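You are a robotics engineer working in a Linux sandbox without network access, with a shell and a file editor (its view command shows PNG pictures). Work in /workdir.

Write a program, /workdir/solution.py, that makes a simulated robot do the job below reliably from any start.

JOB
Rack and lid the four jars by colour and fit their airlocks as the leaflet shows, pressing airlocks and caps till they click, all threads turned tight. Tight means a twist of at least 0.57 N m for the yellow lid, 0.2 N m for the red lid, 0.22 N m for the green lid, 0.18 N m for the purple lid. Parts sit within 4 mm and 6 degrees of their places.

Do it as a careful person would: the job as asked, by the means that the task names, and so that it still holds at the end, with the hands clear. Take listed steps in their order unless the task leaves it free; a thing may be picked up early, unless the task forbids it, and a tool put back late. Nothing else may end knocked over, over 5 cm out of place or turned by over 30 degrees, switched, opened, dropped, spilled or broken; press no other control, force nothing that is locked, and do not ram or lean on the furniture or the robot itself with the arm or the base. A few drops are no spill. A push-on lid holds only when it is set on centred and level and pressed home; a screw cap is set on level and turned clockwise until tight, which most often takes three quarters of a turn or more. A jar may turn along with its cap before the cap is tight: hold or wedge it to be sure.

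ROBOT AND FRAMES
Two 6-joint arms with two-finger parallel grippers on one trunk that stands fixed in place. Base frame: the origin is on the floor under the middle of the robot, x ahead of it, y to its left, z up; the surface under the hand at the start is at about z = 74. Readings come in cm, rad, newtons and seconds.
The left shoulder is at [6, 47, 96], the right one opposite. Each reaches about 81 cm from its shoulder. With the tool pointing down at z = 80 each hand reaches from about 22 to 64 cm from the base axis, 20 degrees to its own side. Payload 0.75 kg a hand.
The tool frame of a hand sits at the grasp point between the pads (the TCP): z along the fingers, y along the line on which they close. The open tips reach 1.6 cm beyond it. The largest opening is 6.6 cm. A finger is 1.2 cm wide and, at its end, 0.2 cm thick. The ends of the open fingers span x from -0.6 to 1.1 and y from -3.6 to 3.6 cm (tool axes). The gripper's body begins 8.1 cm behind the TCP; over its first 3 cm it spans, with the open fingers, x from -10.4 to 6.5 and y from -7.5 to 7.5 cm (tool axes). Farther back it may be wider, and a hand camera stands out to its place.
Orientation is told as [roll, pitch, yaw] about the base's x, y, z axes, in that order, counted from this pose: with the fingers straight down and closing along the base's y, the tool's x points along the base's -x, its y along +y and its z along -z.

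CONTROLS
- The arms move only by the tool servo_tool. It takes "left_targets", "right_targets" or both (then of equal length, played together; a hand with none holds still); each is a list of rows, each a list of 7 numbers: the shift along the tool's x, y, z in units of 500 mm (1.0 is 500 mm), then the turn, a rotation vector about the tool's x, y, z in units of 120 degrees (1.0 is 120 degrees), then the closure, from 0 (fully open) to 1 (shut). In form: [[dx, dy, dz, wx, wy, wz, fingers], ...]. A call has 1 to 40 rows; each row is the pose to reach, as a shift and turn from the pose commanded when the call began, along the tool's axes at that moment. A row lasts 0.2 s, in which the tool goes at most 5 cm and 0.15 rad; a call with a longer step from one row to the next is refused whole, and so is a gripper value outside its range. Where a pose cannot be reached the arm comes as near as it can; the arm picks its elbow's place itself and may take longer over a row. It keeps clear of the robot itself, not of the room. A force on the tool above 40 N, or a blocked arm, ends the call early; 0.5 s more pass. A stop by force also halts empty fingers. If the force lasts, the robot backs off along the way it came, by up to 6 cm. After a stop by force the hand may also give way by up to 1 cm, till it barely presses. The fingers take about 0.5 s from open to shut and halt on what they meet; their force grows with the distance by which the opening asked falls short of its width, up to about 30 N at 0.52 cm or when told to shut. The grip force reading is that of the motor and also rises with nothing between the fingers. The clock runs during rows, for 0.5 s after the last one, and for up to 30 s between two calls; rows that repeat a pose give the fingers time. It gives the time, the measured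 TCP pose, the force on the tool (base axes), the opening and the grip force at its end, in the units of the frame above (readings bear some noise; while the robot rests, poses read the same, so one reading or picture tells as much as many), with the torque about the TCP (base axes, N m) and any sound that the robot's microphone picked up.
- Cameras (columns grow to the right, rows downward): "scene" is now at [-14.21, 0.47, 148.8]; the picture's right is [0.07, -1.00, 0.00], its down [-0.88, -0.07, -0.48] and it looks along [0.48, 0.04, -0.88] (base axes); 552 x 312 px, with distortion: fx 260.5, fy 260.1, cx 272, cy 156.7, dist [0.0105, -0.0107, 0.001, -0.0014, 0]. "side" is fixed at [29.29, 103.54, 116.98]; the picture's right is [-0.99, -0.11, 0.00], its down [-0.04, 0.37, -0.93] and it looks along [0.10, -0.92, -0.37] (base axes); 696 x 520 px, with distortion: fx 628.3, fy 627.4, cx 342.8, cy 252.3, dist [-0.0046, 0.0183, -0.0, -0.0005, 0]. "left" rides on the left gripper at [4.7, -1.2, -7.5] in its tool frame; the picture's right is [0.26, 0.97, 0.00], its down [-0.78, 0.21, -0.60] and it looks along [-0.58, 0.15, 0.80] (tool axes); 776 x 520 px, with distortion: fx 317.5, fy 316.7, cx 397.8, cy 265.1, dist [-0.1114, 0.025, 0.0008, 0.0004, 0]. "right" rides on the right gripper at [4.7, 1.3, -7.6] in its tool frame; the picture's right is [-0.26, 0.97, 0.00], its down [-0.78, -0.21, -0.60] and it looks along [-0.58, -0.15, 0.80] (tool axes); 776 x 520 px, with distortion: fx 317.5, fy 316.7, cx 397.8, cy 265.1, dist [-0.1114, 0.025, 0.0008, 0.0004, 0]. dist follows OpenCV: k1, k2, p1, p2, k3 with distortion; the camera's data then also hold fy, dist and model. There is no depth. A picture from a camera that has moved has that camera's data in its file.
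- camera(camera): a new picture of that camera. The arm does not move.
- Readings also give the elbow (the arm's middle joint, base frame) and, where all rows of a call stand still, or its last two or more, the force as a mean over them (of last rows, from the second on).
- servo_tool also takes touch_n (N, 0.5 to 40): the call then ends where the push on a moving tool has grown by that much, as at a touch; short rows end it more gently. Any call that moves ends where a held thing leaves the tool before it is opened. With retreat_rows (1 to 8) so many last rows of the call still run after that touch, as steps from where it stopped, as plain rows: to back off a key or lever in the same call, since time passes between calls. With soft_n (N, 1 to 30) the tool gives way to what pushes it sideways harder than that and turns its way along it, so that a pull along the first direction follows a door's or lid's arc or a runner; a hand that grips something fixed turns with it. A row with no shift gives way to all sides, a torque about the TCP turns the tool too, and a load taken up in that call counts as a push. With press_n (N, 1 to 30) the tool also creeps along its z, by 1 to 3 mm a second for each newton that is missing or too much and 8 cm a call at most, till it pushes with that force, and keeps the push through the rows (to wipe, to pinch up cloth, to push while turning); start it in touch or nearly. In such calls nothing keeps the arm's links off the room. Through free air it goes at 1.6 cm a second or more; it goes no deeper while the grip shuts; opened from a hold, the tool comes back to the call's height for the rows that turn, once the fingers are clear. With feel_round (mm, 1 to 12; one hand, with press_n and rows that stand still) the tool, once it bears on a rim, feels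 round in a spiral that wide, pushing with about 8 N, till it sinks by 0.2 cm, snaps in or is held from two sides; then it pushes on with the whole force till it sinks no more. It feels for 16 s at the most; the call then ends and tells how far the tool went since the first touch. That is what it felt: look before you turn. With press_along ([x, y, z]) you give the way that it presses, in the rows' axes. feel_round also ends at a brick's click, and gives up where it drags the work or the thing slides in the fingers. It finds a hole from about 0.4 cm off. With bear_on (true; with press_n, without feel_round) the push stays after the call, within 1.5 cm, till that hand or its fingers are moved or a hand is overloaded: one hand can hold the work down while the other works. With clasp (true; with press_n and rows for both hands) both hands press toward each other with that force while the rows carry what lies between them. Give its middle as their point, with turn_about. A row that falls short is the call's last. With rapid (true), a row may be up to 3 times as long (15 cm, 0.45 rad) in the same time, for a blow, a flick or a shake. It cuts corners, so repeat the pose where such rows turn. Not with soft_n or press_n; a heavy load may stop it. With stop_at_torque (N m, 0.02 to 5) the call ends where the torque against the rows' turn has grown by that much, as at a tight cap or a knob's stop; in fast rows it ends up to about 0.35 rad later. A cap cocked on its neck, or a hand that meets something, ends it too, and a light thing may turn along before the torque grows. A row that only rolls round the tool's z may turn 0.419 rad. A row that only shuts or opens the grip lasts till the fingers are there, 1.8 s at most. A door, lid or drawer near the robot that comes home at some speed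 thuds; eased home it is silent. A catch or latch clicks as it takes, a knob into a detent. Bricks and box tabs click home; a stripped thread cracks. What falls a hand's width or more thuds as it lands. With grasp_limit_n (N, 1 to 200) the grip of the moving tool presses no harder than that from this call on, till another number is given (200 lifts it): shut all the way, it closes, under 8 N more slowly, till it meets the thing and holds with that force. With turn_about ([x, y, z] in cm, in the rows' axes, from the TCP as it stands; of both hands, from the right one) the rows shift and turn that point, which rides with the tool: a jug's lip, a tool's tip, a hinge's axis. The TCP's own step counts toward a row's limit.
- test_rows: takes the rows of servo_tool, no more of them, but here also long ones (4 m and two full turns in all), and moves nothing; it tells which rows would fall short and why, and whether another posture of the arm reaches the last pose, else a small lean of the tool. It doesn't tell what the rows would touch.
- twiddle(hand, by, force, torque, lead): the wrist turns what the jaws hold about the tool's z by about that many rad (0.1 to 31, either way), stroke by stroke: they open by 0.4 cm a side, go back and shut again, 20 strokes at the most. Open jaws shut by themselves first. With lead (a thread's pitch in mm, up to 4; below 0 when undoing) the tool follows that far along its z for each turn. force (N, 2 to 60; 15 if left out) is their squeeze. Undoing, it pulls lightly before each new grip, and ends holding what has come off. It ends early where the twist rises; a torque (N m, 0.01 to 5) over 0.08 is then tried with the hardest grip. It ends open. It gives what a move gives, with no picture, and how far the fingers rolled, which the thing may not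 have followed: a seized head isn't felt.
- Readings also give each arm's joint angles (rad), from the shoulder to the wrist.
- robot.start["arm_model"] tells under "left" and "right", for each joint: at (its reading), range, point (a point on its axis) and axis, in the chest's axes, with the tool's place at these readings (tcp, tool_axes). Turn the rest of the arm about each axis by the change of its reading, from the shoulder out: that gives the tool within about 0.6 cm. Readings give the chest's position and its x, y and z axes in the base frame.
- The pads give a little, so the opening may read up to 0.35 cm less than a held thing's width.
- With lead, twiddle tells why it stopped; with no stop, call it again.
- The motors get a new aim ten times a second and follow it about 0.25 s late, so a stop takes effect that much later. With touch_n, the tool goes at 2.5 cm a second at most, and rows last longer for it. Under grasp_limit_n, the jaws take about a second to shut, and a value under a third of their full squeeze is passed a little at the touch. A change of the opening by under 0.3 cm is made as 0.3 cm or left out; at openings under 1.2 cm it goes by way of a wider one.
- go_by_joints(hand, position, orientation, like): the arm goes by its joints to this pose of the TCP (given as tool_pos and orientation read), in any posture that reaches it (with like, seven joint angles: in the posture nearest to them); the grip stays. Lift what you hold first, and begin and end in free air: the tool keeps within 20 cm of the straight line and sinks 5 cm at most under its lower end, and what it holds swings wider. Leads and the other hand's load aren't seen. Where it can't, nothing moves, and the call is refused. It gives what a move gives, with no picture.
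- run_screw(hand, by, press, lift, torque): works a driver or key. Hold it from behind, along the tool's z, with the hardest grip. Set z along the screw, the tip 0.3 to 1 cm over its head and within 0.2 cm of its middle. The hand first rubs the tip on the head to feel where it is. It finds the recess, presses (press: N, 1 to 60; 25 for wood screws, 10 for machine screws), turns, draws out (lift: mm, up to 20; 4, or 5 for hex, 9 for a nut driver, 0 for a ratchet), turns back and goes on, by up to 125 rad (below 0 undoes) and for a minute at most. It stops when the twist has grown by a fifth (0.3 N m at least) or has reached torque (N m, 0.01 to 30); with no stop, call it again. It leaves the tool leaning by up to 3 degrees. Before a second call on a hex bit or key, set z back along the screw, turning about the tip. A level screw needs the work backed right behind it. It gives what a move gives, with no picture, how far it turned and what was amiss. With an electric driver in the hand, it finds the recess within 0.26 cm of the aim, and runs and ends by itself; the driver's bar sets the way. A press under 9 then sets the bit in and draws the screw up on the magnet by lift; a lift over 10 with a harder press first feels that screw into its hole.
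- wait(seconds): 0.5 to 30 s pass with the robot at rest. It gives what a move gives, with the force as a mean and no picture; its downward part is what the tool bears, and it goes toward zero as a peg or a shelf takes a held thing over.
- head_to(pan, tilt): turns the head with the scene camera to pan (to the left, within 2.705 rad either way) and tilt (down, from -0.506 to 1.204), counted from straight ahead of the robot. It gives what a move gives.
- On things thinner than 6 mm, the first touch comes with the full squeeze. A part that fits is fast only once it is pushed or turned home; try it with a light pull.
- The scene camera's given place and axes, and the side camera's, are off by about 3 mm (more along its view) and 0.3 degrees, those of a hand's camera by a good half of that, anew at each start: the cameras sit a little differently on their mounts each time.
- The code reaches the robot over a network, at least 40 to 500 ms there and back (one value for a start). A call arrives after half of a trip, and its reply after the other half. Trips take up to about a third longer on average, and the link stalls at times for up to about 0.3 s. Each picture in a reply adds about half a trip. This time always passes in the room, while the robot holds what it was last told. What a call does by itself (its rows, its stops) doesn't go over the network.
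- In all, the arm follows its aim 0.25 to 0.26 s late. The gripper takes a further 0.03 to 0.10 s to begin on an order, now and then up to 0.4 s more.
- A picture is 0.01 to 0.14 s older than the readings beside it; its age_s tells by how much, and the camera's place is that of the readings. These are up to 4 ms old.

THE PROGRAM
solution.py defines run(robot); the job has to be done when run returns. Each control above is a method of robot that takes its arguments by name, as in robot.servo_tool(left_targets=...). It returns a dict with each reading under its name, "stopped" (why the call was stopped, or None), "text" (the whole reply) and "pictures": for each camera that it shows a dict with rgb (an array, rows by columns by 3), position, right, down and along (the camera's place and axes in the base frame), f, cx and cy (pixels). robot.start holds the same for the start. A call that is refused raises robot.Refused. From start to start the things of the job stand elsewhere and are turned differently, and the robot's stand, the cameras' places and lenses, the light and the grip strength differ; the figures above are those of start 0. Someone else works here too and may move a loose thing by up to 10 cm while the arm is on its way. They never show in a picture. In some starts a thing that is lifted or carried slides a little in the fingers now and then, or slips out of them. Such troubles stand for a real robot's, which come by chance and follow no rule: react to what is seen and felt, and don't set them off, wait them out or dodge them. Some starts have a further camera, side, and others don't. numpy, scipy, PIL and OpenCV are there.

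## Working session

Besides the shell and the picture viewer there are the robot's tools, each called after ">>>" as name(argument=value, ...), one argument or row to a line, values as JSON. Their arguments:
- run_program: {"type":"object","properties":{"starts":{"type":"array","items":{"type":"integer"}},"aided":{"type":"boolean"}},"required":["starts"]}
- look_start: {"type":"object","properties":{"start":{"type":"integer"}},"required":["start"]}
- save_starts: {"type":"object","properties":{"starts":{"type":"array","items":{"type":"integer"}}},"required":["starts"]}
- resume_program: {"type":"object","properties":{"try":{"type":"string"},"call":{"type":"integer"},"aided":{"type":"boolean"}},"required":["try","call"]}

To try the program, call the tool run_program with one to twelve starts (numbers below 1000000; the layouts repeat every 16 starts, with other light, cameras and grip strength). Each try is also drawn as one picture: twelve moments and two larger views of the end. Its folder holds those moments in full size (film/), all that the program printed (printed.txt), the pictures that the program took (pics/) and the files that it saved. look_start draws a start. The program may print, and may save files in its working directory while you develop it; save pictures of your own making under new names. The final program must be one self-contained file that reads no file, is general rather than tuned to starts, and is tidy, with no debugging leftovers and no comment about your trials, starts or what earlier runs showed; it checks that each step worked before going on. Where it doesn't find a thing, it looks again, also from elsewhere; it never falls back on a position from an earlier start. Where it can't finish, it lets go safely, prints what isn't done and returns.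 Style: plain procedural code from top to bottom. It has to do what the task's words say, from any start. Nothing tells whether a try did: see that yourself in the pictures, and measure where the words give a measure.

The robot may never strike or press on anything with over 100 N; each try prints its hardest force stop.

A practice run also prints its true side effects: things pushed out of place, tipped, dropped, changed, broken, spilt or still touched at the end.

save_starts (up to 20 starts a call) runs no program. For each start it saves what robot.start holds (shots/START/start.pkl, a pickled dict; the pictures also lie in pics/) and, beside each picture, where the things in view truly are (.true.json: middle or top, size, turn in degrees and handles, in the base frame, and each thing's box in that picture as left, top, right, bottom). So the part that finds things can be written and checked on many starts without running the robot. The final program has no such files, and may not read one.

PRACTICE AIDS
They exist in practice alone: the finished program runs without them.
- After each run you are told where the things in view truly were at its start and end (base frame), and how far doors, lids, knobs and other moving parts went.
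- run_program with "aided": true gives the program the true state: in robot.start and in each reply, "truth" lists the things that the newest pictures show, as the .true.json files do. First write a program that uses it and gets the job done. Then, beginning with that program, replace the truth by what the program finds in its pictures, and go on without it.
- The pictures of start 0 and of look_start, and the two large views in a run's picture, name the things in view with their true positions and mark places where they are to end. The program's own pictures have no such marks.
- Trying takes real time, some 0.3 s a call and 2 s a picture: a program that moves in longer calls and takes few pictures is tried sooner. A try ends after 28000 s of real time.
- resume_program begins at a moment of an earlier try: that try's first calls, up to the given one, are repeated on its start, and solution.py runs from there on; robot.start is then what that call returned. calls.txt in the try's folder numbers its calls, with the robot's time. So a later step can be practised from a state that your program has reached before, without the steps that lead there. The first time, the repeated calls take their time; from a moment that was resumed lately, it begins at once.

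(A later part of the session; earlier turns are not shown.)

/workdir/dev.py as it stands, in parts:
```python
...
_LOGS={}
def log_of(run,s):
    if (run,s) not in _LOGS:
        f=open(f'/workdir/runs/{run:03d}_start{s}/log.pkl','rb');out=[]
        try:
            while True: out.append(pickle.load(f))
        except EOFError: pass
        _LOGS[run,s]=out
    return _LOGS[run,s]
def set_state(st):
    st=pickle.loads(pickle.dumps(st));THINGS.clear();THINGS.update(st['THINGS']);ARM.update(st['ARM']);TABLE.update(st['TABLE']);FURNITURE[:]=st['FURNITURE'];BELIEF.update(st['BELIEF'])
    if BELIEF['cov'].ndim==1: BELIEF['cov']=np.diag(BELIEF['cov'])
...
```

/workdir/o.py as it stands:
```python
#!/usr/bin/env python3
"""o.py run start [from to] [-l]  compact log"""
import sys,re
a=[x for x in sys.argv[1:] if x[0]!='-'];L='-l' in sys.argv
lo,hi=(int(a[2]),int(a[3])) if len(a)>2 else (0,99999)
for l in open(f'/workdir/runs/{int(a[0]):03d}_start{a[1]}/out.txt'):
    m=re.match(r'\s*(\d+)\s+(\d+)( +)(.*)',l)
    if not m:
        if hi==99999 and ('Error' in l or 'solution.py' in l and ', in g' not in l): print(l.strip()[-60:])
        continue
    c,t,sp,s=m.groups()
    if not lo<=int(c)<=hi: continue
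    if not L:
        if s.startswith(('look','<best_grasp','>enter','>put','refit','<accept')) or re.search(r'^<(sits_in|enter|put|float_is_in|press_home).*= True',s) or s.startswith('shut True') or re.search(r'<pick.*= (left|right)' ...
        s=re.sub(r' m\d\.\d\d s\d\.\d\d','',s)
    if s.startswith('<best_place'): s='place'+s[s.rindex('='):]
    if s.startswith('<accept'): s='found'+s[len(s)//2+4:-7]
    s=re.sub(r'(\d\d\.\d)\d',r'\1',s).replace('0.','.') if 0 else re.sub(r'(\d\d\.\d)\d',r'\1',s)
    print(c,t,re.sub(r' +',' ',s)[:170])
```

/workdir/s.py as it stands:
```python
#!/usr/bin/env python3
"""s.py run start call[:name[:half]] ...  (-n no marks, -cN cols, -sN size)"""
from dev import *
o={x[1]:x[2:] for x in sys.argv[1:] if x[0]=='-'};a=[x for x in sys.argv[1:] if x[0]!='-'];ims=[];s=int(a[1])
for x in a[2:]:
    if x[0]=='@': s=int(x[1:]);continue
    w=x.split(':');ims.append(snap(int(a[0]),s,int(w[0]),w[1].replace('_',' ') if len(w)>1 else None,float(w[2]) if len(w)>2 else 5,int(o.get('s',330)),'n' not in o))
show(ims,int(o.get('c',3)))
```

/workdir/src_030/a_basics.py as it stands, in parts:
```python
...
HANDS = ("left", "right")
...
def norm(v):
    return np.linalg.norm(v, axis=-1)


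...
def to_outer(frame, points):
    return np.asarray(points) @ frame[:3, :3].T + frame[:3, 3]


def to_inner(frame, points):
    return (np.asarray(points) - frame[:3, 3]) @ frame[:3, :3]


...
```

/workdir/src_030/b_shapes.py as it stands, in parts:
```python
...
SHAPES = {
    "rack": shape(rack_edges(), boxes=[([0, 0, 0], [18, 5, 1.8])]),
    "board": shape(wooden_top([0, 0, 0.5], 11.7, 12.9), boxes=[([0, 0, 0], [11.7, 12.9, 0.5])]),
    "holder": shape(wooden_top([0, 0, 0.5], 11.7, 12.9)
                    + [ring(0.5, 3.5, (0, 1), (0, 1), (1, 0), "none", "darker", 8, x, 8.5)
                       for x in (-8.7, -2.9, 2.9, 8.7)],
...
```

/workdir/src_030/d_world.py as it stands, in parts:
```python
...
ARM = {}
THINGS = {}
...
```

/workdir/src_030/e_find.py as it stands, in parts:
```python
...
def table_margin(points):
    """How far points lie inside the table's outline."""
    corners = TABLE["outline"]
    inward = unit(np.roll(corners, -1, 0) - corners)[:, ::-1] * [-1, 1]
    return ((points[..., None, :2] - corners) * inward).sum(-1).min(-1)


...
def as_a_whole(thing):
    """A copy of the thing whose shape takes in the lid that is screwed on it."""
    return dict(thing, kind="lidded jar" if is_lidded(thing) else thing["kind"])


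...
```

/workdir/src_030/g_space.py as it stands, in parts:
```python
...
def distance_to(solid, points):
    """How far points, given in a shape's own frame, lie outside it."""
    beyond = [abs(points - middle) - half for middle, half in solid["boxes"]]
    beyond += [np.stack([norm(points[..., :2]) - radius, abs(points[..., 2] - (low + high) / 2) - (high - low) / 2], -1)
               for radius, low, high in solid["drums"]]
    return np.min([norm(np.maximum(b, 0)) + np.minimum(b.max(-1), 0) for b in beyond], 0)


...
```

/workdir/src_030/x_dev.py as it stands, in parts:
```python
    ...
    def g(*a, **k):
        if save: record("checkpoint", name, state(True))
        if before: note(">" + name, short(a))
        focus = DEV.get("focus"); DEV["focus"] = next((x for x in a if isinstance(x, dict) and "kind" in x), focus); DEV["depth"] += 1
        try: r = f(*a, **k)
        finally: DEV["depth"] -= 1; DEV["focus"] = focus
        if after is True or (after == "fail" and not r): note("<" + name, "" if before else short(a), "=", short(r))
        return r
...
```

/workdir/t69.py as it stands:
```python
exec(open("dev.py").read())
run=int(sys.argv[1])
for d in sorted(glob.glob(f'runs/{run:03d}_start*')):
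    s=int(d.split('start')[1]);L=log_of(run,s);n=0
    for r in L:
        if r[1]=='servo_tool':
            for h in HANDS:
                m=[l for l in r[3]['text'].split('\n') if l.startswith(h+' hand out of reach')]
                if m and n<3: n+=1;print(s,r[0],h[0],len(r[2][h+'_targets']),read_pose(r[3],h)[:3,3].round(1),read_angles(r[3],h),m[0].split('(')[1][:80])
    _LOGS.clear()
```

>>> run_program(
  starts=[512,513,514,515,516,517,518,519,520,522,524,526],
  aided=true,
)

```text
start 512: the program ran to its end; ended at 1585 s after 930 calls; force stops 0; side effects: none; picture: runs/030_start512/film.png
truly, at the start (base frame, cm): jar rack middle [41.4, 13.1, 75.8], turned -85.0 degrees; yellow banded jar middle [48.4, 37.2, 80.5], turned -90.0 degrees; blue float middle [42.7, -20.2, 76.7], turned 79.0 degrees; red banded jar middle [49.5, 55.4, 80.5], turned -96.0 degrees; blue float middle [37.7, -18.7, 76.7], turned -25.0 degrees; green banded jar middle [39.6, 52.8, 80.5], turned -90.0 degrees; blue float middle [27.3, -10.5, 76.7], turned 173.0 degrees; purple banded jar middle [48.4, 45.0, 80.5], turned -90.0 degrees; blue float middle [42.5, -29.2, 76.7], turned -116.0 degrees; yellow lid middle [30.8, 45.0, 75.9], turned -90.0 degrees; clear airlock middle [48.1, -12.3, 79.8], turned -90.0 degrees; white dust cap middle [34.1, -12.3, 75.6], turned -90.0 degrees; red lid middle [39.6, 37.2, 75.9], turned -90.0 degrees; clear airlock middle [61.0, -22.1, 75.6], turned 172.0 degrees; white dust cap middle [29.6, -18.1, 75.6], turned -90.0 degrees; green lid middle [30.8, 37.2, 75.9], turned -90.0 degrees
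truly, at the end (base frame, cm): jar rack middle [40.8, 13.2, 75.8], turned -85.0 degrees; yellow banded jar middle [40.1, 26.9, 80.5], turned -156.0 degrees; blue float middle [41.9, 8.9, 90.2], turned 51.0 degrees; red banded jar middle [41.0, 17.8, 80.5], turned -158.0 degrees; blue float middle [39.9, 27.0, 90.2], turned -121.0 degrees; green banded jar middle [41.7, 8.8, 80.5], turned 171.0 degrees; blue float middle [41.1, 17.6, 90.2], turned 103.0 degrees; purple banded jar middle [42.4, -0.2, 80.5], turned -22.0 degrees; blue float middle [42.6, -0.1, 90.2], turned -169.0 degrees; yellow lid middle [40.1, 26.9, 85.7], turned -176.0 degrees; clear airlock middle [40.1, 26.9, 88.7], turned -116.0 degrees; white dust cap middle [41.0, 17.8, 92.9], turned -24.0 degrees; red lid middle [41.0, 17.8, 85.7], turned -174.0 degrees; clear airlock middle [42.4, -0.2, 88.7], turned -147.0 degrees; white dust cap middle [40.1, 26.9, 92.9], turned -84.0 degrees; green lid middle [41.7, 8.8, 85.7], turned -83.0 degrees

start 513: the program ran to its end; ended at 1721 s after 924 calls; force stops 0; side effects: none; picture: runs/030_start513/film.png
truly, at the start (base frame, cm): jar rack middle [49.1, 3.3, 75.8], turned -91.0 degrees; yellow banded jar middle [53.4, 27.2, 80.5], turned -90.0 degrees; blue float middle [43.1, -28.5, 76.7], turned -56.0 degrees; red banded jar middle [52.2, 46.3, 80.5], turned 17.0 degrees; blue float middle [38.8, -26.6, 76.7], turned 90.0 degrees; green banded jar middle [43.5, 44.1, 80.5], turned -107.0 degrees; blue float middle [46.9, -35.7, 76.7], turned -72.0 degrees; purple banded jar middle [65.8, 37.5, 76.7], turned -92.0 degrees; blue float middle [42.7, -39.2, 76.7], turned -23.0 degrees; yellow lid middle [41.2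, 35.5, 75.9], turned -25.0 degrees; clear airlock middle [53.1, -22.3, 79.8], turned -90.0 degrees; white dust cap middle [39.7, -20.6, 75.6], turned 127.0 degrees; red lid middle [44.6, 27.2, 75.9], turned -90.0 degrees; clear airlock middle [53.1, -28.1, 79.8], turned -90.0 degrees; white dust cap middle [31.1, -28.7, 75.4], turned -160.0 degrees; green lid middle [35.8, 27.2, 75.9], turned -90.0 degrees
truly, at the end (base frame, cm): jar rack middle [49.1, 3.3, 75.8], turned -90.0 degrees; yellow banded jar middle [49.6, 16.8, 80.5], turned -134.0 degrees; blue float middle [49.6, 16.5, 90.2], turned -117.0 degrees; red banded jar middle [49.7, 7.8, 80.5], turned -38.0 degrees; blue float middle [49.6, -10.4, 90.2], turned -166.0 degrees; green banded jar middle [49.8, -1.2, 80.5], turned -167.0 degrees; blue float middle [49.7, 7.6, 90.2], turned -94.0 degrees; purple banded jar middle [49.6, -10.3, 80.5], turned -73.0 degrees; blue float middle [49.6, -1.4, 90.2], turned -45.0 degrees; yellow lid middle [49.6, 16.8, 85.7], turned -54.0 degrees; clear airlock middle [49.6, 16.8, 88.7], turned -11.0 degrees; white dust cap middle [49.7, 7.8, 92.9], turned 81.0 degrees; red lid middle [49.7, 7.8, 85.7], turned -178.0 degrees; clear airlock middle [49.7, 7.8, 88.7], turned -90.0 degrees; white dust cap middle [49.6, 16.8, 92.9], turned 47.0 degrees; green lid middle [49.8, -1.2, 85.7], turned -63.0 degrees

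start 514: the program ran to its end; ended at 1874 s after 1112 calls; force stops 0; side effects: lock cup3 on the floor; picture: runs/030_start514/film.png
truly, at the start (base frame, cm): jar rack middle [50.4, 6.6, 75.8], turned -96.0 degrees; yellow banded jar middle [57.8, 33.9, 80.5], turned -87.0 degrees; blue float middle [53.2, -22.6, 76.7], turned -90.0 degrees; red banded jar middle [62.5, 56.0, 79.5], turned 50.0 degrees; blue float middle [46.3, -21.9, 76.7], turned 114.0 degrees; green banded jar middle [48.1, 48.9, 80.5], turned -87.0 degrees; blue float middle [38.8, -28.6, 76.7], turned 45.0 degrees; purple banded jar middle [59.9, 44.1, 80.5], turned -26.0 degrees; blue float middle [56.4, -39.0, 75.7], turned 124.0 degrees; yellow lid middle [39.0, 43.0, 75.9], turned 20.0 degrees; clear airlock middle [58.1, -17.3, 79.8], turned -90.0 degrees; white dust cap middle [44.1, -17.3, 75.6], turned -90.0 degrees; red lid middle [49.1, 33.4, 75.9], turned -87.0 degrees; clear airlock middle [62.3, -23.5, 76.6], turned 176.0 degrees; white dust cap middle [39.6, -23.1, 75.6], turned -90.0 degrees; green lid middle [40.3, 32.8, 75.9], turned -87.0 degrees
truly, at the end (base frame, cm): jar rack middle [49.9, 6.9, 75.8], turned -97.0 degrees; yellow banded jar middle [52.2, 20.2, 80.5], turned -150.0 degrees; blue float middle [51.2, 11.4, 90.2], turned -6.0 degrees; red banded jar middle [51.1, 11.3, 80.5], turned -58.0 degrees; blue float middle [49.8, 2.4, 90.2], turned 77.0 degrees; green banded jar middle [49.8, 2.6, 80.5], turned 149.0 degrees; blue float middle [38.5, -28.6, 76.7], turned 44.0 degrees; purple banded jar middle [48.7, -6.6, 80.5], turned -79.0 degrees; blue float middle [52.1, 20.3, 90.2], turned 133.0 degrees; yellow lid middle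 [52.2, 20.2, 85.7], turned 16.0 degrees; clear airlock middle [51.1, 11.3, 88.7], turned -23.0 degrees; white dust cap middle [43.9, -17.3, 75.6], turned -90.0 degrees; red lid middle [51.1, 11.3, 85.7], turned 120.0 degrees; clear airlock middle [49.8, 2.6, 88.7], turned -96.0 degrees; white dust cap middle [49.8, 2.6, 92.9], turned 5.0 degrees; green lid middle [49.8, 2.6, 85.7], turned -165.0 degrees
Not done: the purple jar, from its step 'airlock' on.

start 515: the program ran to its end; ended at 1433 s after 846 calls; force stops 0; side effects: none; picture: runs/030_start515/film.png
truly, at the start (base frame, cm): jar rack middle [47.4, 2.8, 75.8], turned -87.0 degrees; yellow banded jar middle [53.0, 27.4, 80.5], turned -92.0 degrees; blue float middle [48.6, -34.9, 76.7], turned -92.0 degrees; red banded jar middle [61.4, 44.9, 79.5], turned 164.0 degrees; blue float middle [39.0, -27.5, 76.7], turned 158.0 degrees; green banded jar middle [43.8, 44.1, 80.5], turned -140.0 degrees; blue float middle [46.8, -24.1, 76.7], turned 39.0 degrees; purple banded jar middle [53.3, 35.2, 80.5], turned -92.0 degrees; blue float middle [52.5, -45.1, 75.1], turned -179.0 degrees; yellow lid middle [34.2, 35.6, 75.9], turned -101.0 degrees; clear airlock middle [53.1, -22.3, 79.8], turned -90.0 degrees; white dust cap middle [39.1, -22.3, 75.6], turned -90.0 degrees; red lid middle [44.0, 33.1, 75.9], turned 70.0 degrees; clear airlock middle [53.1, -28.1, 79.8], turned -90.0 degrees; white dust cap middle [30.9, -25.4, 75.3], turned 47.0 degrees; green lid middle [35.4, 28.0, 75.9], turned -92.0 degrees
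truly, at the end (base frame, cm): jar rack middle [47.4, 2.7, 75.8], turned -87.0 degrees; yellow banded jar middle [47.3, 16.2, 80.5], turned -115.0 degrees; blue float middle [48.3, -2.1, 90.2], turned 165.0 degrees; red banded jar middle [47.8, 7.1, 80.5], turned 108.0 degrees; blue float middle [47.8, 6.9, 90.2], turned -92.0 degrees; green banded jar middle [48.2, -2.0, 80.5], turned 165.0 degrees; blue float middle [47.4, 16.1, 90.2], turned -5.0 degrees; purple banded jar middle [48.6, -10.8, 80.5], turned -73.0 degrees; blue float middle [48.5, -11.0, 90.2], turned 2.0 degrees; yellow lid middle [47.3, 16.2, 85.7], turned -171.0 degrees; clear airlock middle [47.3, 16.2, 88.7], turned 3.0 degrees; white dust cap middle [48.2, -2.0, 92.9], turned -131.0 degrees; red lid middle [47.8, 7.1, 85.7], turned -89.0 degrees; clear airlock middle [48.2, -2.0, 88.7], turned -12.0 degrees; white dust cap middle [48.6, -10.8, 92.9], turned -39.0 degrees; green lid middle [48.2, -2.0, 85.7], turned -70.0 degrees

start 516: the program ran to its end; ended at 1531 s after 846 calls; force stops 0; side effects: none; picture: runs/030_start516/film.png
truly, at the start (base frame, cm): jar rack middle [48.0, 3.2, 75.8], turned -85.0 degrees; yellow banded jar middle [52.8, 27.4, 80.5], turned -90.0 degrees; blue float middle [45.1, -22.3, 76.7], turned -90.0 degrees; red banded jar middle [60.2, 44.3, 79.7], turned 80.0 degrees; blue float middle [47.8, -29.8, 76.7], turned -169.0 degrees; green banded jar middle [44.0, 43.0, 80.5], turned -90.0 degrees; blue float middle [40.9, -27.8, 76.7], turned -24.0 degrees; purple banded jar middle [52.8, 35.2, 80.5], turned -90.0 degrees; blue float middle [48.0, -39.1, 76.7], turned 178.0 degrees; yellow lid middle [35.2, 35.2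, 75.9], turned -90.0 degrees; clear airlock middle [53.1, -22.3, 79.8], turned -90.0 degrees; white dust cap middle [39.1, -22.3, 75.6], turned -90.0 degrees; red lid middle [43.3, 33.4, 75.9], turned 93.0 degrees; clear airlock middle [66.2, -29.8, 75.6], turned 179.0 degrees; white dust cap middle [34.6, -28.1, 75.6], turned -90.0 degrees; green lid middle [35.2, 27.4, 75.9], turned -90.0 degrees
truly, at the end (base frame, cm): jar rack middle [48.0, 3.2, 75.8], turned -85.0 degrees; yellow banded jar middle [47.3, 16.5, 80.5], turned -125.0 degrees; blue float middle [49.3, -1.0, 90.2], turned -95.0 degrees; red banded jar middle [48.2, 7.7, 80.5], turned -6.0 degrees; blue float middle [48.3, 7.7, 90.2], turned -59.0 degrees; green banded jar middle [49.1, -1.2, 80.5], turned -160.0 degrees; blue float middle [49.8, -10.2, 90.2], turned -49.0 degrees; purple banded jar middle [49.8, -10.2, 80.5], turned -75.0 degrees; blue float middle [47.3, 16.7, 90.2], turned 169.0 degrees; yellow lid middle [47.3, 16.5, 85.7], turned -157.0 degrees; clear airlock middle [47.3, 16.5, 88.7], turned -11.0 degrees; white dust cap middle [48.2, 7.7, 92.9], turned -130.0 degrees; red lid middle [48.2, 7.7, 85.7], turned -65.0 degrees; clear airlock middle [49.8, -10.2, 88.7], turned -31.0 degrees; white dust cap middle [49.1, -1.2, 92.9], turned 37.0 degrees; green lid middle [49.1, -1.2, 85.7], turned -83.0 degrees

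start 517: the program ran to its end; ended at 1729 s after 911 calls; force stops 0; side effects: none; picture: runs/030_start517/film.png
truly, at the start (base frame, cm): jar rack middle [48.1, 17.1, 75.8], turned -89.0 degrees; yellow banded jar middle [53.4, 42.2, 80.5], turned -90.0 degrees; blue float middle [48.7, -19.1, 76.7], turned 38.0 degrees; red banded jar middle [61.3, 62.4, 79.5], turned -82.0 degrees; blue float middle [47.0, -5.6, 76.7], turned 136.0 degrees; green banded jar middle [41.7, 70.5, 76.7], turned 179.0 degrees; blue float middle [40.3, -13.8, 76.7], turned -130.0 degrees; purple banded jar middle [53.7, 52.0, 80.5], turned 22.0 degrees; blue float middle [45.1, -24.7, 76.7], turned -90.0 degrees; yellow lid middle [32.5, 50.6, 75.9], turned 165.0 degrees; clear airlock middle [53.1, -7.3, 79.8], turned -90.0 degrees; white dust cap middle [39.1, -7.3, 75.6], turned -90.0 degrees; red lid middle [43.5, 43.2, 75.9], turned -8.0 degrees; clear airlock middle [53.1, -13.1, 79.8], turned -90.0 degrees; white dust cap middle [32.5, -13.1, 75.6], turned -61.0 degrees; green lid middle [35.8, 42.2, 75.9], turned -90.0 degrees
truly, at the end (base frame, cm): jar rack middle [47.5, 17.0, 75.8], turned -90.0 degrees; yellow banded jar middle [48.2, 30.6, 80.5], turned -80.0 degrees; blue float middle [48.0, 3.5, 90.2], turned 112.0 degrees; red banded jar middle [47.9, 21.6, 80.5], turned 158.0 degrees; blue float middle [48.1, 30.5, 90.2], turned -149.0 degrees; green banded jar middle [47.9, 12.5, 80.5], turned 82.0 degrees; blue float middle [48.1, 21.4, 90.2], turned -87.0 degrees; purple banded jar middle [48.0, 3.7, 80.5], turned 69.0 degrees; blue float middle [47.8, 12.3, 90.2], turned -77.0 degrees; yellow lid middle [48.2, 30.6,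 85.7], turned 170.0 degrees; clear airlock middle [48.2, 30.6, 88.7], turned -16.0 degrees; white dust cap middle [47.9, 21.6, 92.9], turned -165.0 degrees; red lid middle [47.9, 21.6, 85.7], turned -21.0 degrees; clear airlock middle [47.9, 21.6, 88.7], turned -48.0 degrees; white dust cap middle [48.2, 30.6, 92.9], turned -29.0 degrees; green lid middle [47.9, 12.5, 85.7], turned -105.0 degrees

start 518: the program ran to its end; ended at 1540 s after 935 calls; force stops 0; side effects: none; picture: runs/030_start518/film.png
truly, at the start (base frame, cm): jar rack middle [45.9, -2.5, 75.8], turned -89.0 degrees; yellow banded jar middle [53.4, 22.2, 80.5], turned -90.0 degrees; blue float middle [45.7, -26.0, 76.7], turned 67.0 degrees; red banded jar middle [52.8, 40.6, 80.5], turned 173.0 degrees; blue float middle [29.7, -36.4, 75.1], turned -91.0 degrees; green banded jar middle [44.6, 37.8, 80.5], turned -90.0 degrees; blue float middle [36.6, -34.0, 76.7], turned 176.0 degrees; purple banded jar middle [53.4, 30.0, 80.5], turned -90.0 degrees; blue float middle [45.5, -41.5, 76.7], turned -60.0 degrees; yellow lid middle [32.5, 30.5, 75.9], turned -53.0 degrees; clear airlock middle [53.1, -27.3, 79.8], turned -90.0 degrees; white dust cap middle [39.1, -27.3, 75.6], turned -90.0 degrees; red lid middle [44.6, 22.2, 75.9], turned -90.0 degrees; clear airlock middle [53.1, -33.1, 79.8], turned -90.0 degrees; white dust cap middle [31.8, -29.7, 75.6], turned 7.0 degrees; green lid middle [35.8, 22.2, 75.9], turned -90.0 degrees
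truly, at the end (base frame, cm): jar rack middle [45.6, -2.6, 75.8], turned -88.0 degrees; yellow banded jar middle [45.9, 10.7, 80.5], turned -125.0 degrees; blue float middle [46.4, 1.8, 90.2], turned 165.0 degrees; red banded jar middle [46.2, 1.8, 80.5], turned -1.0 degrees; blue float middle [46.5, -16.3, 90.2], turned 64.0 degrees; green banded jar middle [46.3, -7.2, 80.5], turned -180.0 degrees; blue float middle [46.2, -7.2, 90.2], turned 136.0 degrees; purple banded jar middle [46.6, -16.3, 80.5], turned -73.0 degrees; blue float middle [46.1, 10.9, 90.2], turned -73.0 degrees; yellow lid middle [45.9, 10.7, 85.7], turned 74.0 degrees; clear airlock middle [45.9, 10.7, 88.7], turned 1.0 degrees; white dust cap middle [46.6, -16.3, 92.9], turned 138.0 degrees; red lid middle [46.2, 1.8, 85.7], turned 125.0 degrees; clear airlock middle [46.2, 1.8, 88.7], turned -86.0 degrees; white dust cap middle [46.3, -7.2, 92.9], turned 117.0 degrees; green lid middle [46.3, -7.2, 85.7], turned -131.0 degrees

start 519: the program ran to its end; ended at 1612 s after 873 calls; force stops 0; side effects: none; picture: runs/030_start519/film.png
truly, at the start (base frame, cm): jar rack middle [48.7, 2.8, 75.8], turned -91.0 degrees; yellow banded jar middle [53.4, 27.2, 80.5], turned -90.0 degrees; blue float middle [45.1, -22.3, 76.7], turned -90.0 degrees; red banded jar middle [66.8, 40.7, 76.8], turned 89.0 degrees; blue float middle [59.3, -31.3, 75.1], turned -90.0 degrees; green banded jar middle [44.6, 42.8, 80.5], turned -90.0 degrees; blue float middle [44.8, -28.4, 76.7], turned -8.0 degrees; purple banded jar middle [53.4, 35.0, 80.5], turned -90.0 degrees; blue float middle [39.4, -42.5, 76.7], turned -44.0 degrees; yellow lid middle [35.8, 35.0, 75.9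], turned -90.0 degrees; clear airlock middle [53.1, -22.3, 79.8], turned -90.0 degrees; white dust cap middle [37.2, -23.5, 75.6], turned -61.0 degrees; red lid middle [44.6, 27.2, 75.9], turned -90.0 degrees; clear airlock middle [53.1, -28.1, 79.8], turned -90.0 degrees; white dust cap middle [32.3, -30.7, 75.6], turned 61.0 degrees; green lid middle [35.8, 27.2, 75.9], turned -90.0 degrees
truly, at the end (base frame, cm): jar rack middle [48.4, 2.7, 75.8], turned -91.0 degrees; yellow banded jar middle [49.1, 16.1, 80.5], turned -115.0 degrees; blue float middle [48.8, 7.1, 90.2], turned -122.0 degrees; red banded jar middle [48.9, 7.1, 80.5], turned 17.0 degrees; blue float middle [48.4, -11.0, 90.2], turned -32.0 degrees; green banded jar middle [48.8, -2.0, 80.5], turned -89.0 degrees; blue float middle [48.9, 16.0, 90.2], turned -39.0 degrees; purple banded jar middle [48.6, -10.9, 80.5], turned -105.0 degrees; blue float middle [48.6, -2.1, 90.2], turned -76.0 degrees; yellow lid middle [49.1, 16.1, 85.7], turned 3.0 degrees; clear airlock middle [49.1, 16.1, 88.7], turned -1.0 degrees; white dust cap middle [48.9, 7.1, 92.9], turned -106.0 degrees; red lid middle [48.9, 7.1, 85.7], turned -163.0 degrees; clear airlock middle [48.8, -2.0, 88.7], turned -15.0 degrees; white dust cap middle [48.6, -10.9, 92.9], turned -60.0 degrees; green lid middle [48.8, -2.0, 85.7], turned -28.0 degrees

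start 520: the program ran to its end; ended at 1700 s after 994 calls; force stops 0; side effects: none; picture: runs/030_start520/film.png
truly, at the start (base frame, cm): jar rack middle [49.6, 12.0, 75.8], turned -90.0 degrees; yellow banded jar middle [53.4, 37.2, 80.5], turned -90.0 degrees; blue float middle [47.6, -24.8, 76.7], turned 76.0 degrees; red banded jar middle [67.4, 52.3, 76.8], turned -89.0 degrees; blue float middle [47.1, -14.3, 76.7], turned -132.0 degrees; green banded jar middle [44.5, 48.2, 80.5], turned -89.0 degrees; blue float middle [32.5, -11.3, 76.7], turned -157.0 degrees; purple banded jar middle [53.4, 45.0, 80.5], turned -90.0 degrees; blue float middle [41.7, -31.0, 76.7], turned 153.0 degrees; yellow lid middle [35.8, 45.0, 75.9], turned -90.0 degrees; clear airlock middle [53.1, -12.3, 79.8], turned -90.0 degrees; white dust cap middle [40.9, -12.4, 75.6], turned 125.0 degrees; red lid middle [44.6, 37.2, 75.9], turned -90.0 degrees; clear airlock middle [53.1, -18.1, 79.8], turned -90.0 degrees; white dust cap middle [34.6, -18.1, 75.6], turned -90.0 degrees; green lid middle [35.8, 37.2, 75.9], turned -90.0 degrees
truly, at the end (base frame, cm): jar rack middle [49.1, 12.0, 75.8], turned -91.0 degrees; yellow banded jar middle [49.7, 25.6, 80.5], turned -160.0 degrees; blue float middle [49.8, 7.7, 90.2], turned 43.0 degrees; red banded jar middle [49.7, 16.6, 80.5], turned -72.0 degrees; blue float middle [49.9, 16.9, 90.2], turned -53.0 degrees; green banded jar middle [49.6, 7.6, 80.5], turned -59.0 degrees; blue float middle [49.8, -1.3, 90.2], turned 142.0 degrees; purple banded jar middle [49.7, -1.4, 80.5], turned -14.0 degrees; blue float middle [49.4, 25.7, 90.2], turned 47.0 degrees; yellow lid middle [49.7,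 25.6, 85.7], turned -28.0 degrees; clear airlock middle [49.7, 25.6, 88.7], turned -42.0 degrees; white dust cap middle [49.7, -1.4, 92.9], turned 35.0 degrees; red lid middle [49.7, 16.6, 85.7], turned -180.0 degrees; clear airlock middle [49.7, 16.6, 88.7], turned -106.0 degrees; white dust cap middle [49.7, 25.6, 92.9], turned -115.0 degrees; green lid middle [49.6, 7.6, 85.7], turned -95.0 degrees

start 522: the program ran to its end; ended at 1655 s after 902 calls; force stops 0; side effects: none; picture: runs/030_start522/film.png
truly, at the start (base frame, cm): jar rack middle [39.9, 7.3, 75.8], turned -76.0 degrees; yellow banded jar middle [48.4, 32.2, 80.5], turned -90.0 degrees; blue float middle [40.1, -17.3, 76.7], turned -90.0 degrees; red banded jar middle [51.7, 48.2, 80.5], turned -80.0 degrees; blue float middle [32.6, -15.2, 76.7], turned 27.0 degrees; green banded jar middle [39.6, 47.8, 80.5], turned -90.0 degrees; blue float middle [27.0, -27.9, 76.7], turned 99.0 degrees; purple banded jar middle [48.4, 40.0, 80.5], turned -90.0 degrees; blue float middle [44.1, -37.0, 76.7], turned 50.0 degrees; yellow lid middle [30.8, 40.0, 75.9], turned -90.0 degrees; clear airlock middle [48.1, -17.3, 79.8], turned -90.0 degrees; white dust cap middle [35.0, -20.8, 75.6], turned 83.0 degrees; red lid middle [39.9, 38.3, 75.9], turned 40.0 degrees; clear airlock middle [51.9, -23.6, 76.6], turned 173.0 degrees; white dust cap middle [29.6, -23.1, 75.6], turned -90.0 degrees; green lid middle [31.0, 33.3, 75.9], turned -92.0 degrees
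truly, at the end (base frame, cm): jar rack middle [39.6, 7.6, 75.8], turned -77.0 degrees; yellow banded jar middle [37.1, 20.8, 80.5], turned -87.0 degrees; blue float middle [36.9, 20.7, 90.2], turned -118.0 degrees; red banded jar middle [39.1, 12.1, 80.5], turned -112.0 degrees; blue float middle [39.0, 11.9, 90.2], turned -5.0 degrees; green banded jar middle [41.3, 3.5, 80.5], turned 63.0 degrees; blue float middle [41.3, 3.4, 90.2], turned 50.0 degrees; purple banded jar middle [43.1, -5.6, 80.5], turned -152.0 degrees; blue float middle [43.1, -5.6, 90.2], turned -105.0 degrees; yellow lid middle [37.1, 20.8, 85.7], turned -61.0 degrees; clear airlock middle [39.1, 12.1, 88.7], turned 10.0 degrees; white dust cap middle [41.3, 3.5, 92.9], turned -100.0 degrees; red lid middle [39.1, 12.1, 85.7], turned -114.0 degrees; clear airlock middle [43.1, -5.6, 88.7], turned 160.0 degrees; white dust cap middle [43.1, -5.6, 92.9], turned 31.0 degrees; green lid middle [41.3, 3.5, 85.7], turned 158.0 degrees

start 524: the program ran to its end; ended at 1703 s after 990 calls; force stops 0; side effects: none; picture: runs/030_start524/film.png
truly, at the start (base frame, cm): jar rack middle [44.7, 1.3, 75.8], turned -93.0 degrees; yellow banded jar middle [53.4, 27.2, 80.5], turned -90.0 degrees; blue float middle [40.2, -27.4, 76.7], turned 115.0 degrees; red banded jar middle [55.3, 43.3, 80.5], turned -22.0 degrees; blue float middle [59.9, -31.0, 75.1], turned 96.0 degrees; green banded jar middle [41.8, 55.1, 76.8], turned 2.0 degrees; blue float middle [44.2, -32.2, 76.7], turned 66.0 degrees; purple banded jar middle [53.4, 35.0, 80.5], turned -90.0 degrees; blue float middle [30.5, -34.4, 75.7], turned -141.0 degrees; yellow lid middle [35.8, 35.0, 75.9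], turned -90.0 degrees; clear airlock middle [53.1, -22.3, 79.8], turned -90.0 degrees; white dust cap middle [39.1, -22.3, 75.6], turned -90.0 degrees; red lid middle [43.1, 32.9, 75.9], turned 113.0 degrees; clear airlock middle [53.1, -28.1, 79.8], turned -90.0 degrees; white dust cap middle [33.0, -26.5, 75.6], turned -163.0 degrees; green lid middle [35.8, 27.2, 75.9], turned -90.0 degrees
truly, at the end (base frame, cm): jar rack middle [44.3, 1.3, 75.8], turned -94.0 degrees; yellow banded jar middle [45.9, 14.8, 80.5], turned -119.0 degrees; blue float middle [45.3, 5.7, 90.2], turned -143.0 degrees; red banded jar middle [45.2, 5.8, 80.5], turned 22.0 degrees; blue float middle [44.0, -12.1, 90.2], turned 105.0 degrees; green banded jar middle [44.7, -3.1, 80.5], turned -115.0 degrees; blue float middle [46.1, 14.9, 90.2], turned 85.0 degrees; purple banded jar middle [44.0, -12.2, 80.5], turned -109.0 degrees; blue float middle [44.7, -3.0, 90.2], turned 156.0 degrees; yellow lid middle [45.9, 14.8, 85.7], turned -166.0 degrees; clear airlock middle [45.9, 14.8, 88.7], turned -125.0 degrees; white dust cap middle [44.7, -3.1, 92.9], turned -139.0 degrees; red lid middle [45.2, 5.8, 85.7], turned 10.0 degrees; clear airlock middle [45.2, 5.8, 88.7], turned -5.0 degrees; white dust cap middle [44.0, -12.2, 92.9], turned -75.0 degrees; green lid middle [44.7, -3.1, 85.7], turned -143.0 degrees

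start 526: the program ran to its end; ended at 1663 s after 944 calls; force stops 0; side effects: none; picture: runs/030_start526/film.png
truly, at the start (base frame, cm): jar rack middle [49.6, -3.0, 75.8], turned -90.0 degrees; yellow banded jar middle [53.4, 22.2, 80.5], turned -90.0 degrees; blue float middle [32.7, -26.1, 76.7], turned -83.0 degrees; red banded jar middle [57.3, 40.7, 80.5], turned -123.0 degrees; blue float middle [45.1, -33.1, 76.7], turned -90.0 degrees; green banded jar middle [42.0, 41.0, 80.5], turned 136.0 degrees; blue float middle [44.3, -40.1, 76.7], turned -75.0 degrees; purple banded jar middle [66.3, 25.7, 76.8], turned 94.0 degrees; blue float middle [53.8, -50.9, 75.1], turned 177.0 degrees; yellow lid middle [35.8, 30.0, 75.9], turned -90.0 degrees; clear airlock middle [53.1, -27.3, 79.8], turned -90.0 degrees; white dust cap middle [39.1, -27.3, 75.6], turned -90.0 degrees; red lid middle [45.1, 26.0, 75.9], turned -80.0 degrees; clear airlock middle [53.1, -33.1, 79.8], turned -90.0 degrees; white dust cap middle [37.3, -33.1, 75.6], turned -171.0 degrees; green lid middle [35.8, 22.2, 75.9], turned -90.0 degrees
truly, at the end (base frame, cm): jar rack middle [49.5, -2.9, 75.8], turned -90.0 degrees; yellow banded jar middle [50.0, 10.7, 80.5], turned -129.0 degrees; blue float middle [50.2, -7.0, 90.2], turned -127.0 degrees; red banded jar middle [50.0, 1.6, 80.5], turned -74.0 degrees; blue float middle [49.8, 10.5, 90.2], turned -119.0 degrees; green banded jar middle [50.2, -7.3, 80.5], turned 139.0 degrees; blue float middle [50.1, 1.5, 90.2], turned -77.0 degrees; purple banded jar middle [50.1, -16.2, 80.5], turned -52.0 degrees; blue float middle [49.9, -16.3, 90.2], turned -151.0 degrees; yellow lid middle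 [50.0, 10.7, 85.7], turned -77.0 degrees; clear airlock middle [50.0, 10.7, 88.7], turned 0.0 degrees; white dust cap middle [50.0, 10.7, 92.9], turned -119.0 degrees; red lid middle [50.0, 1.6, 85.7], turned -166.0 degrees; clear airlock middle [50.0, 1.6, 88.7], turned -90.0 degrees; white dust cap middle [50.0, 1.6, 92.9], turned -39.0 degrees; green lid middle [50.2, -7.3, 85.7], turned -124.0 degrees
```

```bash
cd /workdir; export OMP_NUM_THREADS=1; ./an.py 30 | sed -E 's/[0-9]+:tw[0-9]+ ([0-9.]+)-[0-9.]+/tw\1/g'; python3 t69.py 30
```

```text
== 512: 14:lose cap4; tw0.81; tw0.4; tw0.67; tw0.4; 543:via airlock4; 590:via airlock2; 632:lose float3; 636:reach_round float3; 639:nopick; 643:lose float1; 654:via float1; 821:lose cap1; 853:via cap1; 1585s END [None, None, None, None]
== 513: 25:lose purplejar; 110:enter yellowjar 20c; 144:via purplejar; 206:enter purplelid 17c; tw0.8; tw0.54; tw0.42; tw0.49; 627:via airlock3; 804:enter cap1 17c; 856:lose cap3; 856:reach_round cap3; 859:nopick; 1721s END [None, None, None, None]
== 514: 14:lose float3; tw0.77; tw0.4; 378:!!!! stopped in row 5 (left hand): the hel; 378:follow ; 378:travel ; 378:lose greenjar; 401:via greenjar; tw0.48; tw0.42; 652:via airlock2; 661:lose airlock2; 662:!!heard: thud; 670:lose airlock3; 753:search 173s False; 769:via airlock2; 868:search 165s False; 906:via float3; 1027:enter cap1 17c; 1874s END [None, None, None, 'airlock']
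== 515: tw0.77; tw0.65; tw0.43; tw0.47; 545:via airlock4; 594:enter float2 18c; 698:noplace cap3; 698:set_aside cap3; 702:follow ; 1433s END [None, None, None, None]
== 516: 136:enter yellowjar 19c; tw0.85; tw0.71; tw0.46; tw0.4; 728:enter cap1 17c; 1531s END [None, None, None, None]
== 517: 133:via greenjar; tw0.87; tw0.4; tw0.42; tw0.39; 686:via float2; 746:travel ; 746:nopick; 813:enter cap3 17c; 846:enter cap1 17c; 1729s END [None, None, None, None]
== 518: 114:enter redjar 47c; 202:enter purplelid 17c; 234:enter greenlid 17c; tw0.81; 350:enter yellowjar 17c; tw0.41; tw0.44; tw0.44; 742:reach_round float4; 745:nopick; 755:via float4; 1540s END [None, None, None, None]
== 519: 45:lose redjar; 122:via redjar; 159:enter redjar 20c; 193:enter purplelid 17c; tw0.83; tw0.41; tw0.59; tw0.83; 673:lose cap1; 700:via float4; 1612s END [None, None, None, None]
== 520: 82:lose greenjar; 82:reach_round greenjar; 85:nopick; 142:via redjar; tw0.78; tw0.54; tw0.43; tw0.76; 505:enter purplejar 29c; 665:via airlock3; 710:via float4; 865:enter cap1 17c; 901:enter cap3 17c; 1700s END [None, None, None, None]
== 522: 150:enter purplelid 17c; tw0.78; tw0.43; 336:enter redjar 25c; tw0.43; 405:enter greenjar 40c; tw0.6; 575:via airlock2; 619:via airlock3; 627:lose airlock3; 1655s END [None, None, None, None]
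== 524: 45:lose yellowjar; 128:via greenjar; 175:enter purplelid 17c; tw0.77; tw0.5; 404:!!!! stopped in row 5 (right hand): the he; 404:follow ; 404:travel ; 404:lose greenjar; 421:via greenjar; tw0.79; 497:lose redjar; 510:enter redjar 19c; tw0.38; 717:via float2; 809:via float4; 882:enter cap2 17c; 1703s END [None, None, None, None]
== 526: 113:enter yellowjar 20c; 147:via purplejar; 210:enter purplelid 17c; 241:enter greenlid 17c; tw0.87; tw0.52; tw0.44; tw0.72; 547:enter airlock1 20c; 585:enter airlock3 18c; 648:via airlock2; 831:enter cap3 17c; 1662s END [None, None, None, None]
515 701 r 19 [ 43.2 -51.5  79.3] [-0.07  0.6   1.68 -0.09  1.23  3.05] row 17: joint 6 at its end 
515 702 r 4 [ 43.1 -51.6  78.1] [-0.07  0.62  1.69 -0.1   1.2   3.06] row 2: joint 6 at its end 
515 704 r 6 [ 43.  -51.5  77.3] [-0.07  0.61  1.73 -0.1   1.13  3.06] row 2: joint 6 at its end 
517 878 l 7 [25.2 35.5 80.5] [-0.09  0.12  2.6  -0.85  0.72 -2.36] row 2: the arm would meet the robot's body; short by 0.5 cm and 0.0 rad)
```

```bash
cd /workdir; export OMP_NUM_THREADS=1; ./o.py 30 514 640 672 -l | cut -c1-200 | head -50; ./s.py 30 514 652 655 657 661 -c2 -n
```

```text
640 1064 look r airlock 1(34.1,12.3,88.7) t1 m0.84 s0.84 err(0.04,-0.12,-0.02) T0 rack m0.83
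640 1064 <sits_in airlock 1(34.1,12.3,88.7) t1 m0.84 s0.84 err(0.04,-0.12,-0.02) T0 @red lid(34.1,12.3,88.7) t0 2.40 = True
640 1064 >fit_one airlock
640 1064 <best_grasp airlock 2(62.1,-26.9,76.7) t90 m0.51 s0.60 = grasp right g2 sl-90 c25.6 o1.9
640 1064 <best_grasp airlock 3(61.7,-34.5,76.6) t87 m0.75 s0.57 = grasp right g2 sl-90 c28.4 o1.9
640 1064 >bring airlock 2(62.1,-26.9,76.7) t90 m0.51 s0.60 @green lid(33.8,3.48,88.7) t0 
640 1064 <best_grasp airlock 2(62.1,-26.9,76.7) t90 m0.51 s0.60 = grasp right g2 sl-90 c25.6 o1.9
643 1074 look r airlock 2(62.0,-26.8,76.7) t90 m0.61 s0.72 rack m0.00
645 1075 look r airlock 2(62.0,-26.8,76.7) t90 m0.67 s0.70 rack m0.00
650 1083 shut True 0.6 32.7
652 1084 refit m0.32 (-0.18,0.22,-2.37) airlock 2(61.9,-26.9,77.4) t91 m0.71 s0.61
652 1084 look r airlock 2(61.9,-26.9,77.4) t91 m0.71 s0.61 rack m0.00 in(3.55,-0.23,3.95)
652 1084 <pick airlock 2(61.9,-26.9,77.4) t91 m0.71 s0.61 = right
652 1084 place= 18.9 @None(44.5,-45.0,75.6) t90 (46.6,-41.9,79.4)
652 1084 >put right airlock 2(61.9,-26.9,77.4) t91 m0.71 s0.61 @None(44.5,-45.0,75.6) t90 (46.6,-41.9,79.4) False
655 1092 look r airlock 2(44.5,-45.0,78.2) t90 m0.02 s0.66 rack m0.00 in(3.55,-0.23,3.95)
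657 1094 look r airlock 2(44.5,-44.9,76.6) t90 m0.02 s0.66 rack m0.00 in(3.54,-0.23,3.95)
661 1100 refit m0.63 (0.11,0.04,0.03) float 3(56.8,-38.9,75.9) t2 m0.80 s0.30 err(0.47,0.04,0.18) T0
661 1100 <lose airlock 2(44.5,-45.0,75.4) t90 m0.00 s0.77 = None
661 1100 look r airlock 2(44.5,-45.0,75.4) t90 m0.00 s0.77 rack m0.00
661 1100 >fit_one airlock
661 1100 >search 
662 1100 !! None ['heard: thud, thud'] [[0.6, 0.3, -0.2], [-1.3, 0.8, -1.3]]
666 1106 look r rack m0.00
668 1109 look r rack m0.00
670 1114 <lose airlock 3(61.6,-34.5,76.6) t87 m0.00 s0.80 = None
670 1114 found0 airlock 2(63.3,-23.2,75.3) t88 m0.74 s0.97 err(1.58,0.39,-1.27) T90
670 1114 look r rack m0.00
672 1117 look r rack m0.80
```

View /workdir/v/a.png

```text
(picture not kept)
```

```bash
cd /workdir; export OMP_NUM_THREADS=1; cat > t78.py <<'E'
exec(open("dev.py").read())
def gap(t):
    pads=to_outer(ARM[t['on']]['tool'],[[x,0,z] for x in (-0.2,0.3,0.8) for z in np.linspace(-1,1.8,8)])
    return distance_to(SHAPES[as_a_whole(t)['kind']],to_inner(t['pose'],pads)).min()
G=[];R=[]
for run in (30,24,23):
  for d in sorted(glob.glob(f'runs/{run:03d}_start*')):
    s=int(d.split('start')[1]);L=log_of(run,s);prev={};wait={}
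    for r in L:
        if r[1]=='look':
            set_state(r[3])
            for t in THINGS.values():
                n=t['name']
                if t['on'] in HANDS: G.append((round(gap(t),2),s,r[0],n,round(float(t['match']),2),round(t['share'],2)))
                if n in prev and prev[n][0] in HANDS and t['on'] is None and prev[n][1][2,3]<80 and abs(prev[n][1][2,2])<.5: wait[n]=(prev[n][1],r[0])
                if n in wait and t['on'] in HANDS:
                    f,c=wait.pop(n);R.append((round(norm((prev[n][1]-f)[:2,3]),1),s,c,n,round(float(table_margin(f[:3,3])))))
                prev[n]=(t['on'],t['pose'])
    _LOGS.clear()
G.sort(reverse=True);print(len(G));[print(*g) for g in G[:14]]
R.sort(reverse=True);print(len(R));[print(*g) for g in R[:16]];print(np.percentile([r[4] for r in R],[0,25,50,75]))
print('poor matches while held');[print(*g) for g in sorted([g for g in G if g[5]>.3],key=lambda g:g[4])[:14]]
E
python3 t78.py
```

```text
5560
1.48 514 657 airlock 2 0.02 0.66
1.48 514 655 airlock 2 0.02 0.66
1.48 514 652 airlock 2 0.71 0.61
-0.18 522 623 airlock 3 0.79 0.42
-0.18 522 621 airlock 3 0.75 0.43
-0.18 402 602 airlock 2 0.76 0.46
-0.21 408 632 airlock 3 0.72 0.44
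-0.21 402 600 airlock 2 0.64 0.4
-0.23 522 619 airlock 3 0.92 0.35
-0.24 416 628 airlock 2 0.81 0.7
-0.25 522 580 airlock 2 0.8 0.33
-0.25 520 669 airlock 3 0.78 0.36
-0.25 410 553 airlock 2 0.76 0.41
-0.26 522 578 airlock 2 0.76 0.34
51
27.7 514 661 airlock 2 10
6.2 418 557 airlock 2 10
1.7 522 627 airlock 3 9
1.5 413 588 airlock 4 9
0.8 402 650 airlock 4 10
0.7 402 606 airlock 2 10
0.5 518 763 float 4 21
0.5 426 600 airlock 3 9
0.4 513 152 purple jar 27
0.4 426 555 airlock 2 8
0.4 424 657 airlock 3 10
0.4 414 148 purple jar 9
0.4 410 607 airlock 3 9
0.4 403 577 airlock 4 8
0.3 526 657 airlock 2 10
0.3 520 673 airlock 3 9
[ 8.  9.  9. 10.]
poor matches while held
1.48 514 657 airlock 2 0.02 0.66
1.48 514 655 airlock 2 0.02 0.66
-0.39 418 553 airlock 2 0.06 0.4
-0.39 418 551 airlock 2 0.06 0.4
-0.39 418 548 airlock 2 0.06 0.39
-1.08 426 935 float 3 0.29 0.66
-0.26 410 599 airlock 3 0.45 0.56
-0.38 513 627 airlock 3 0.46 0.51
-0.35 402 646 airlock 4 0.47 0.6
-0.79 425 488 purple jar 0.47 0.37
-0.36 515 549 airlock 4 0.48 0.57
-0.39 513 632 airlock 3 0.48 0.57
-0.39 513 630 airlock 3 0.48 0.57
-1.0 426 944 float 3 0.48 0.51
```

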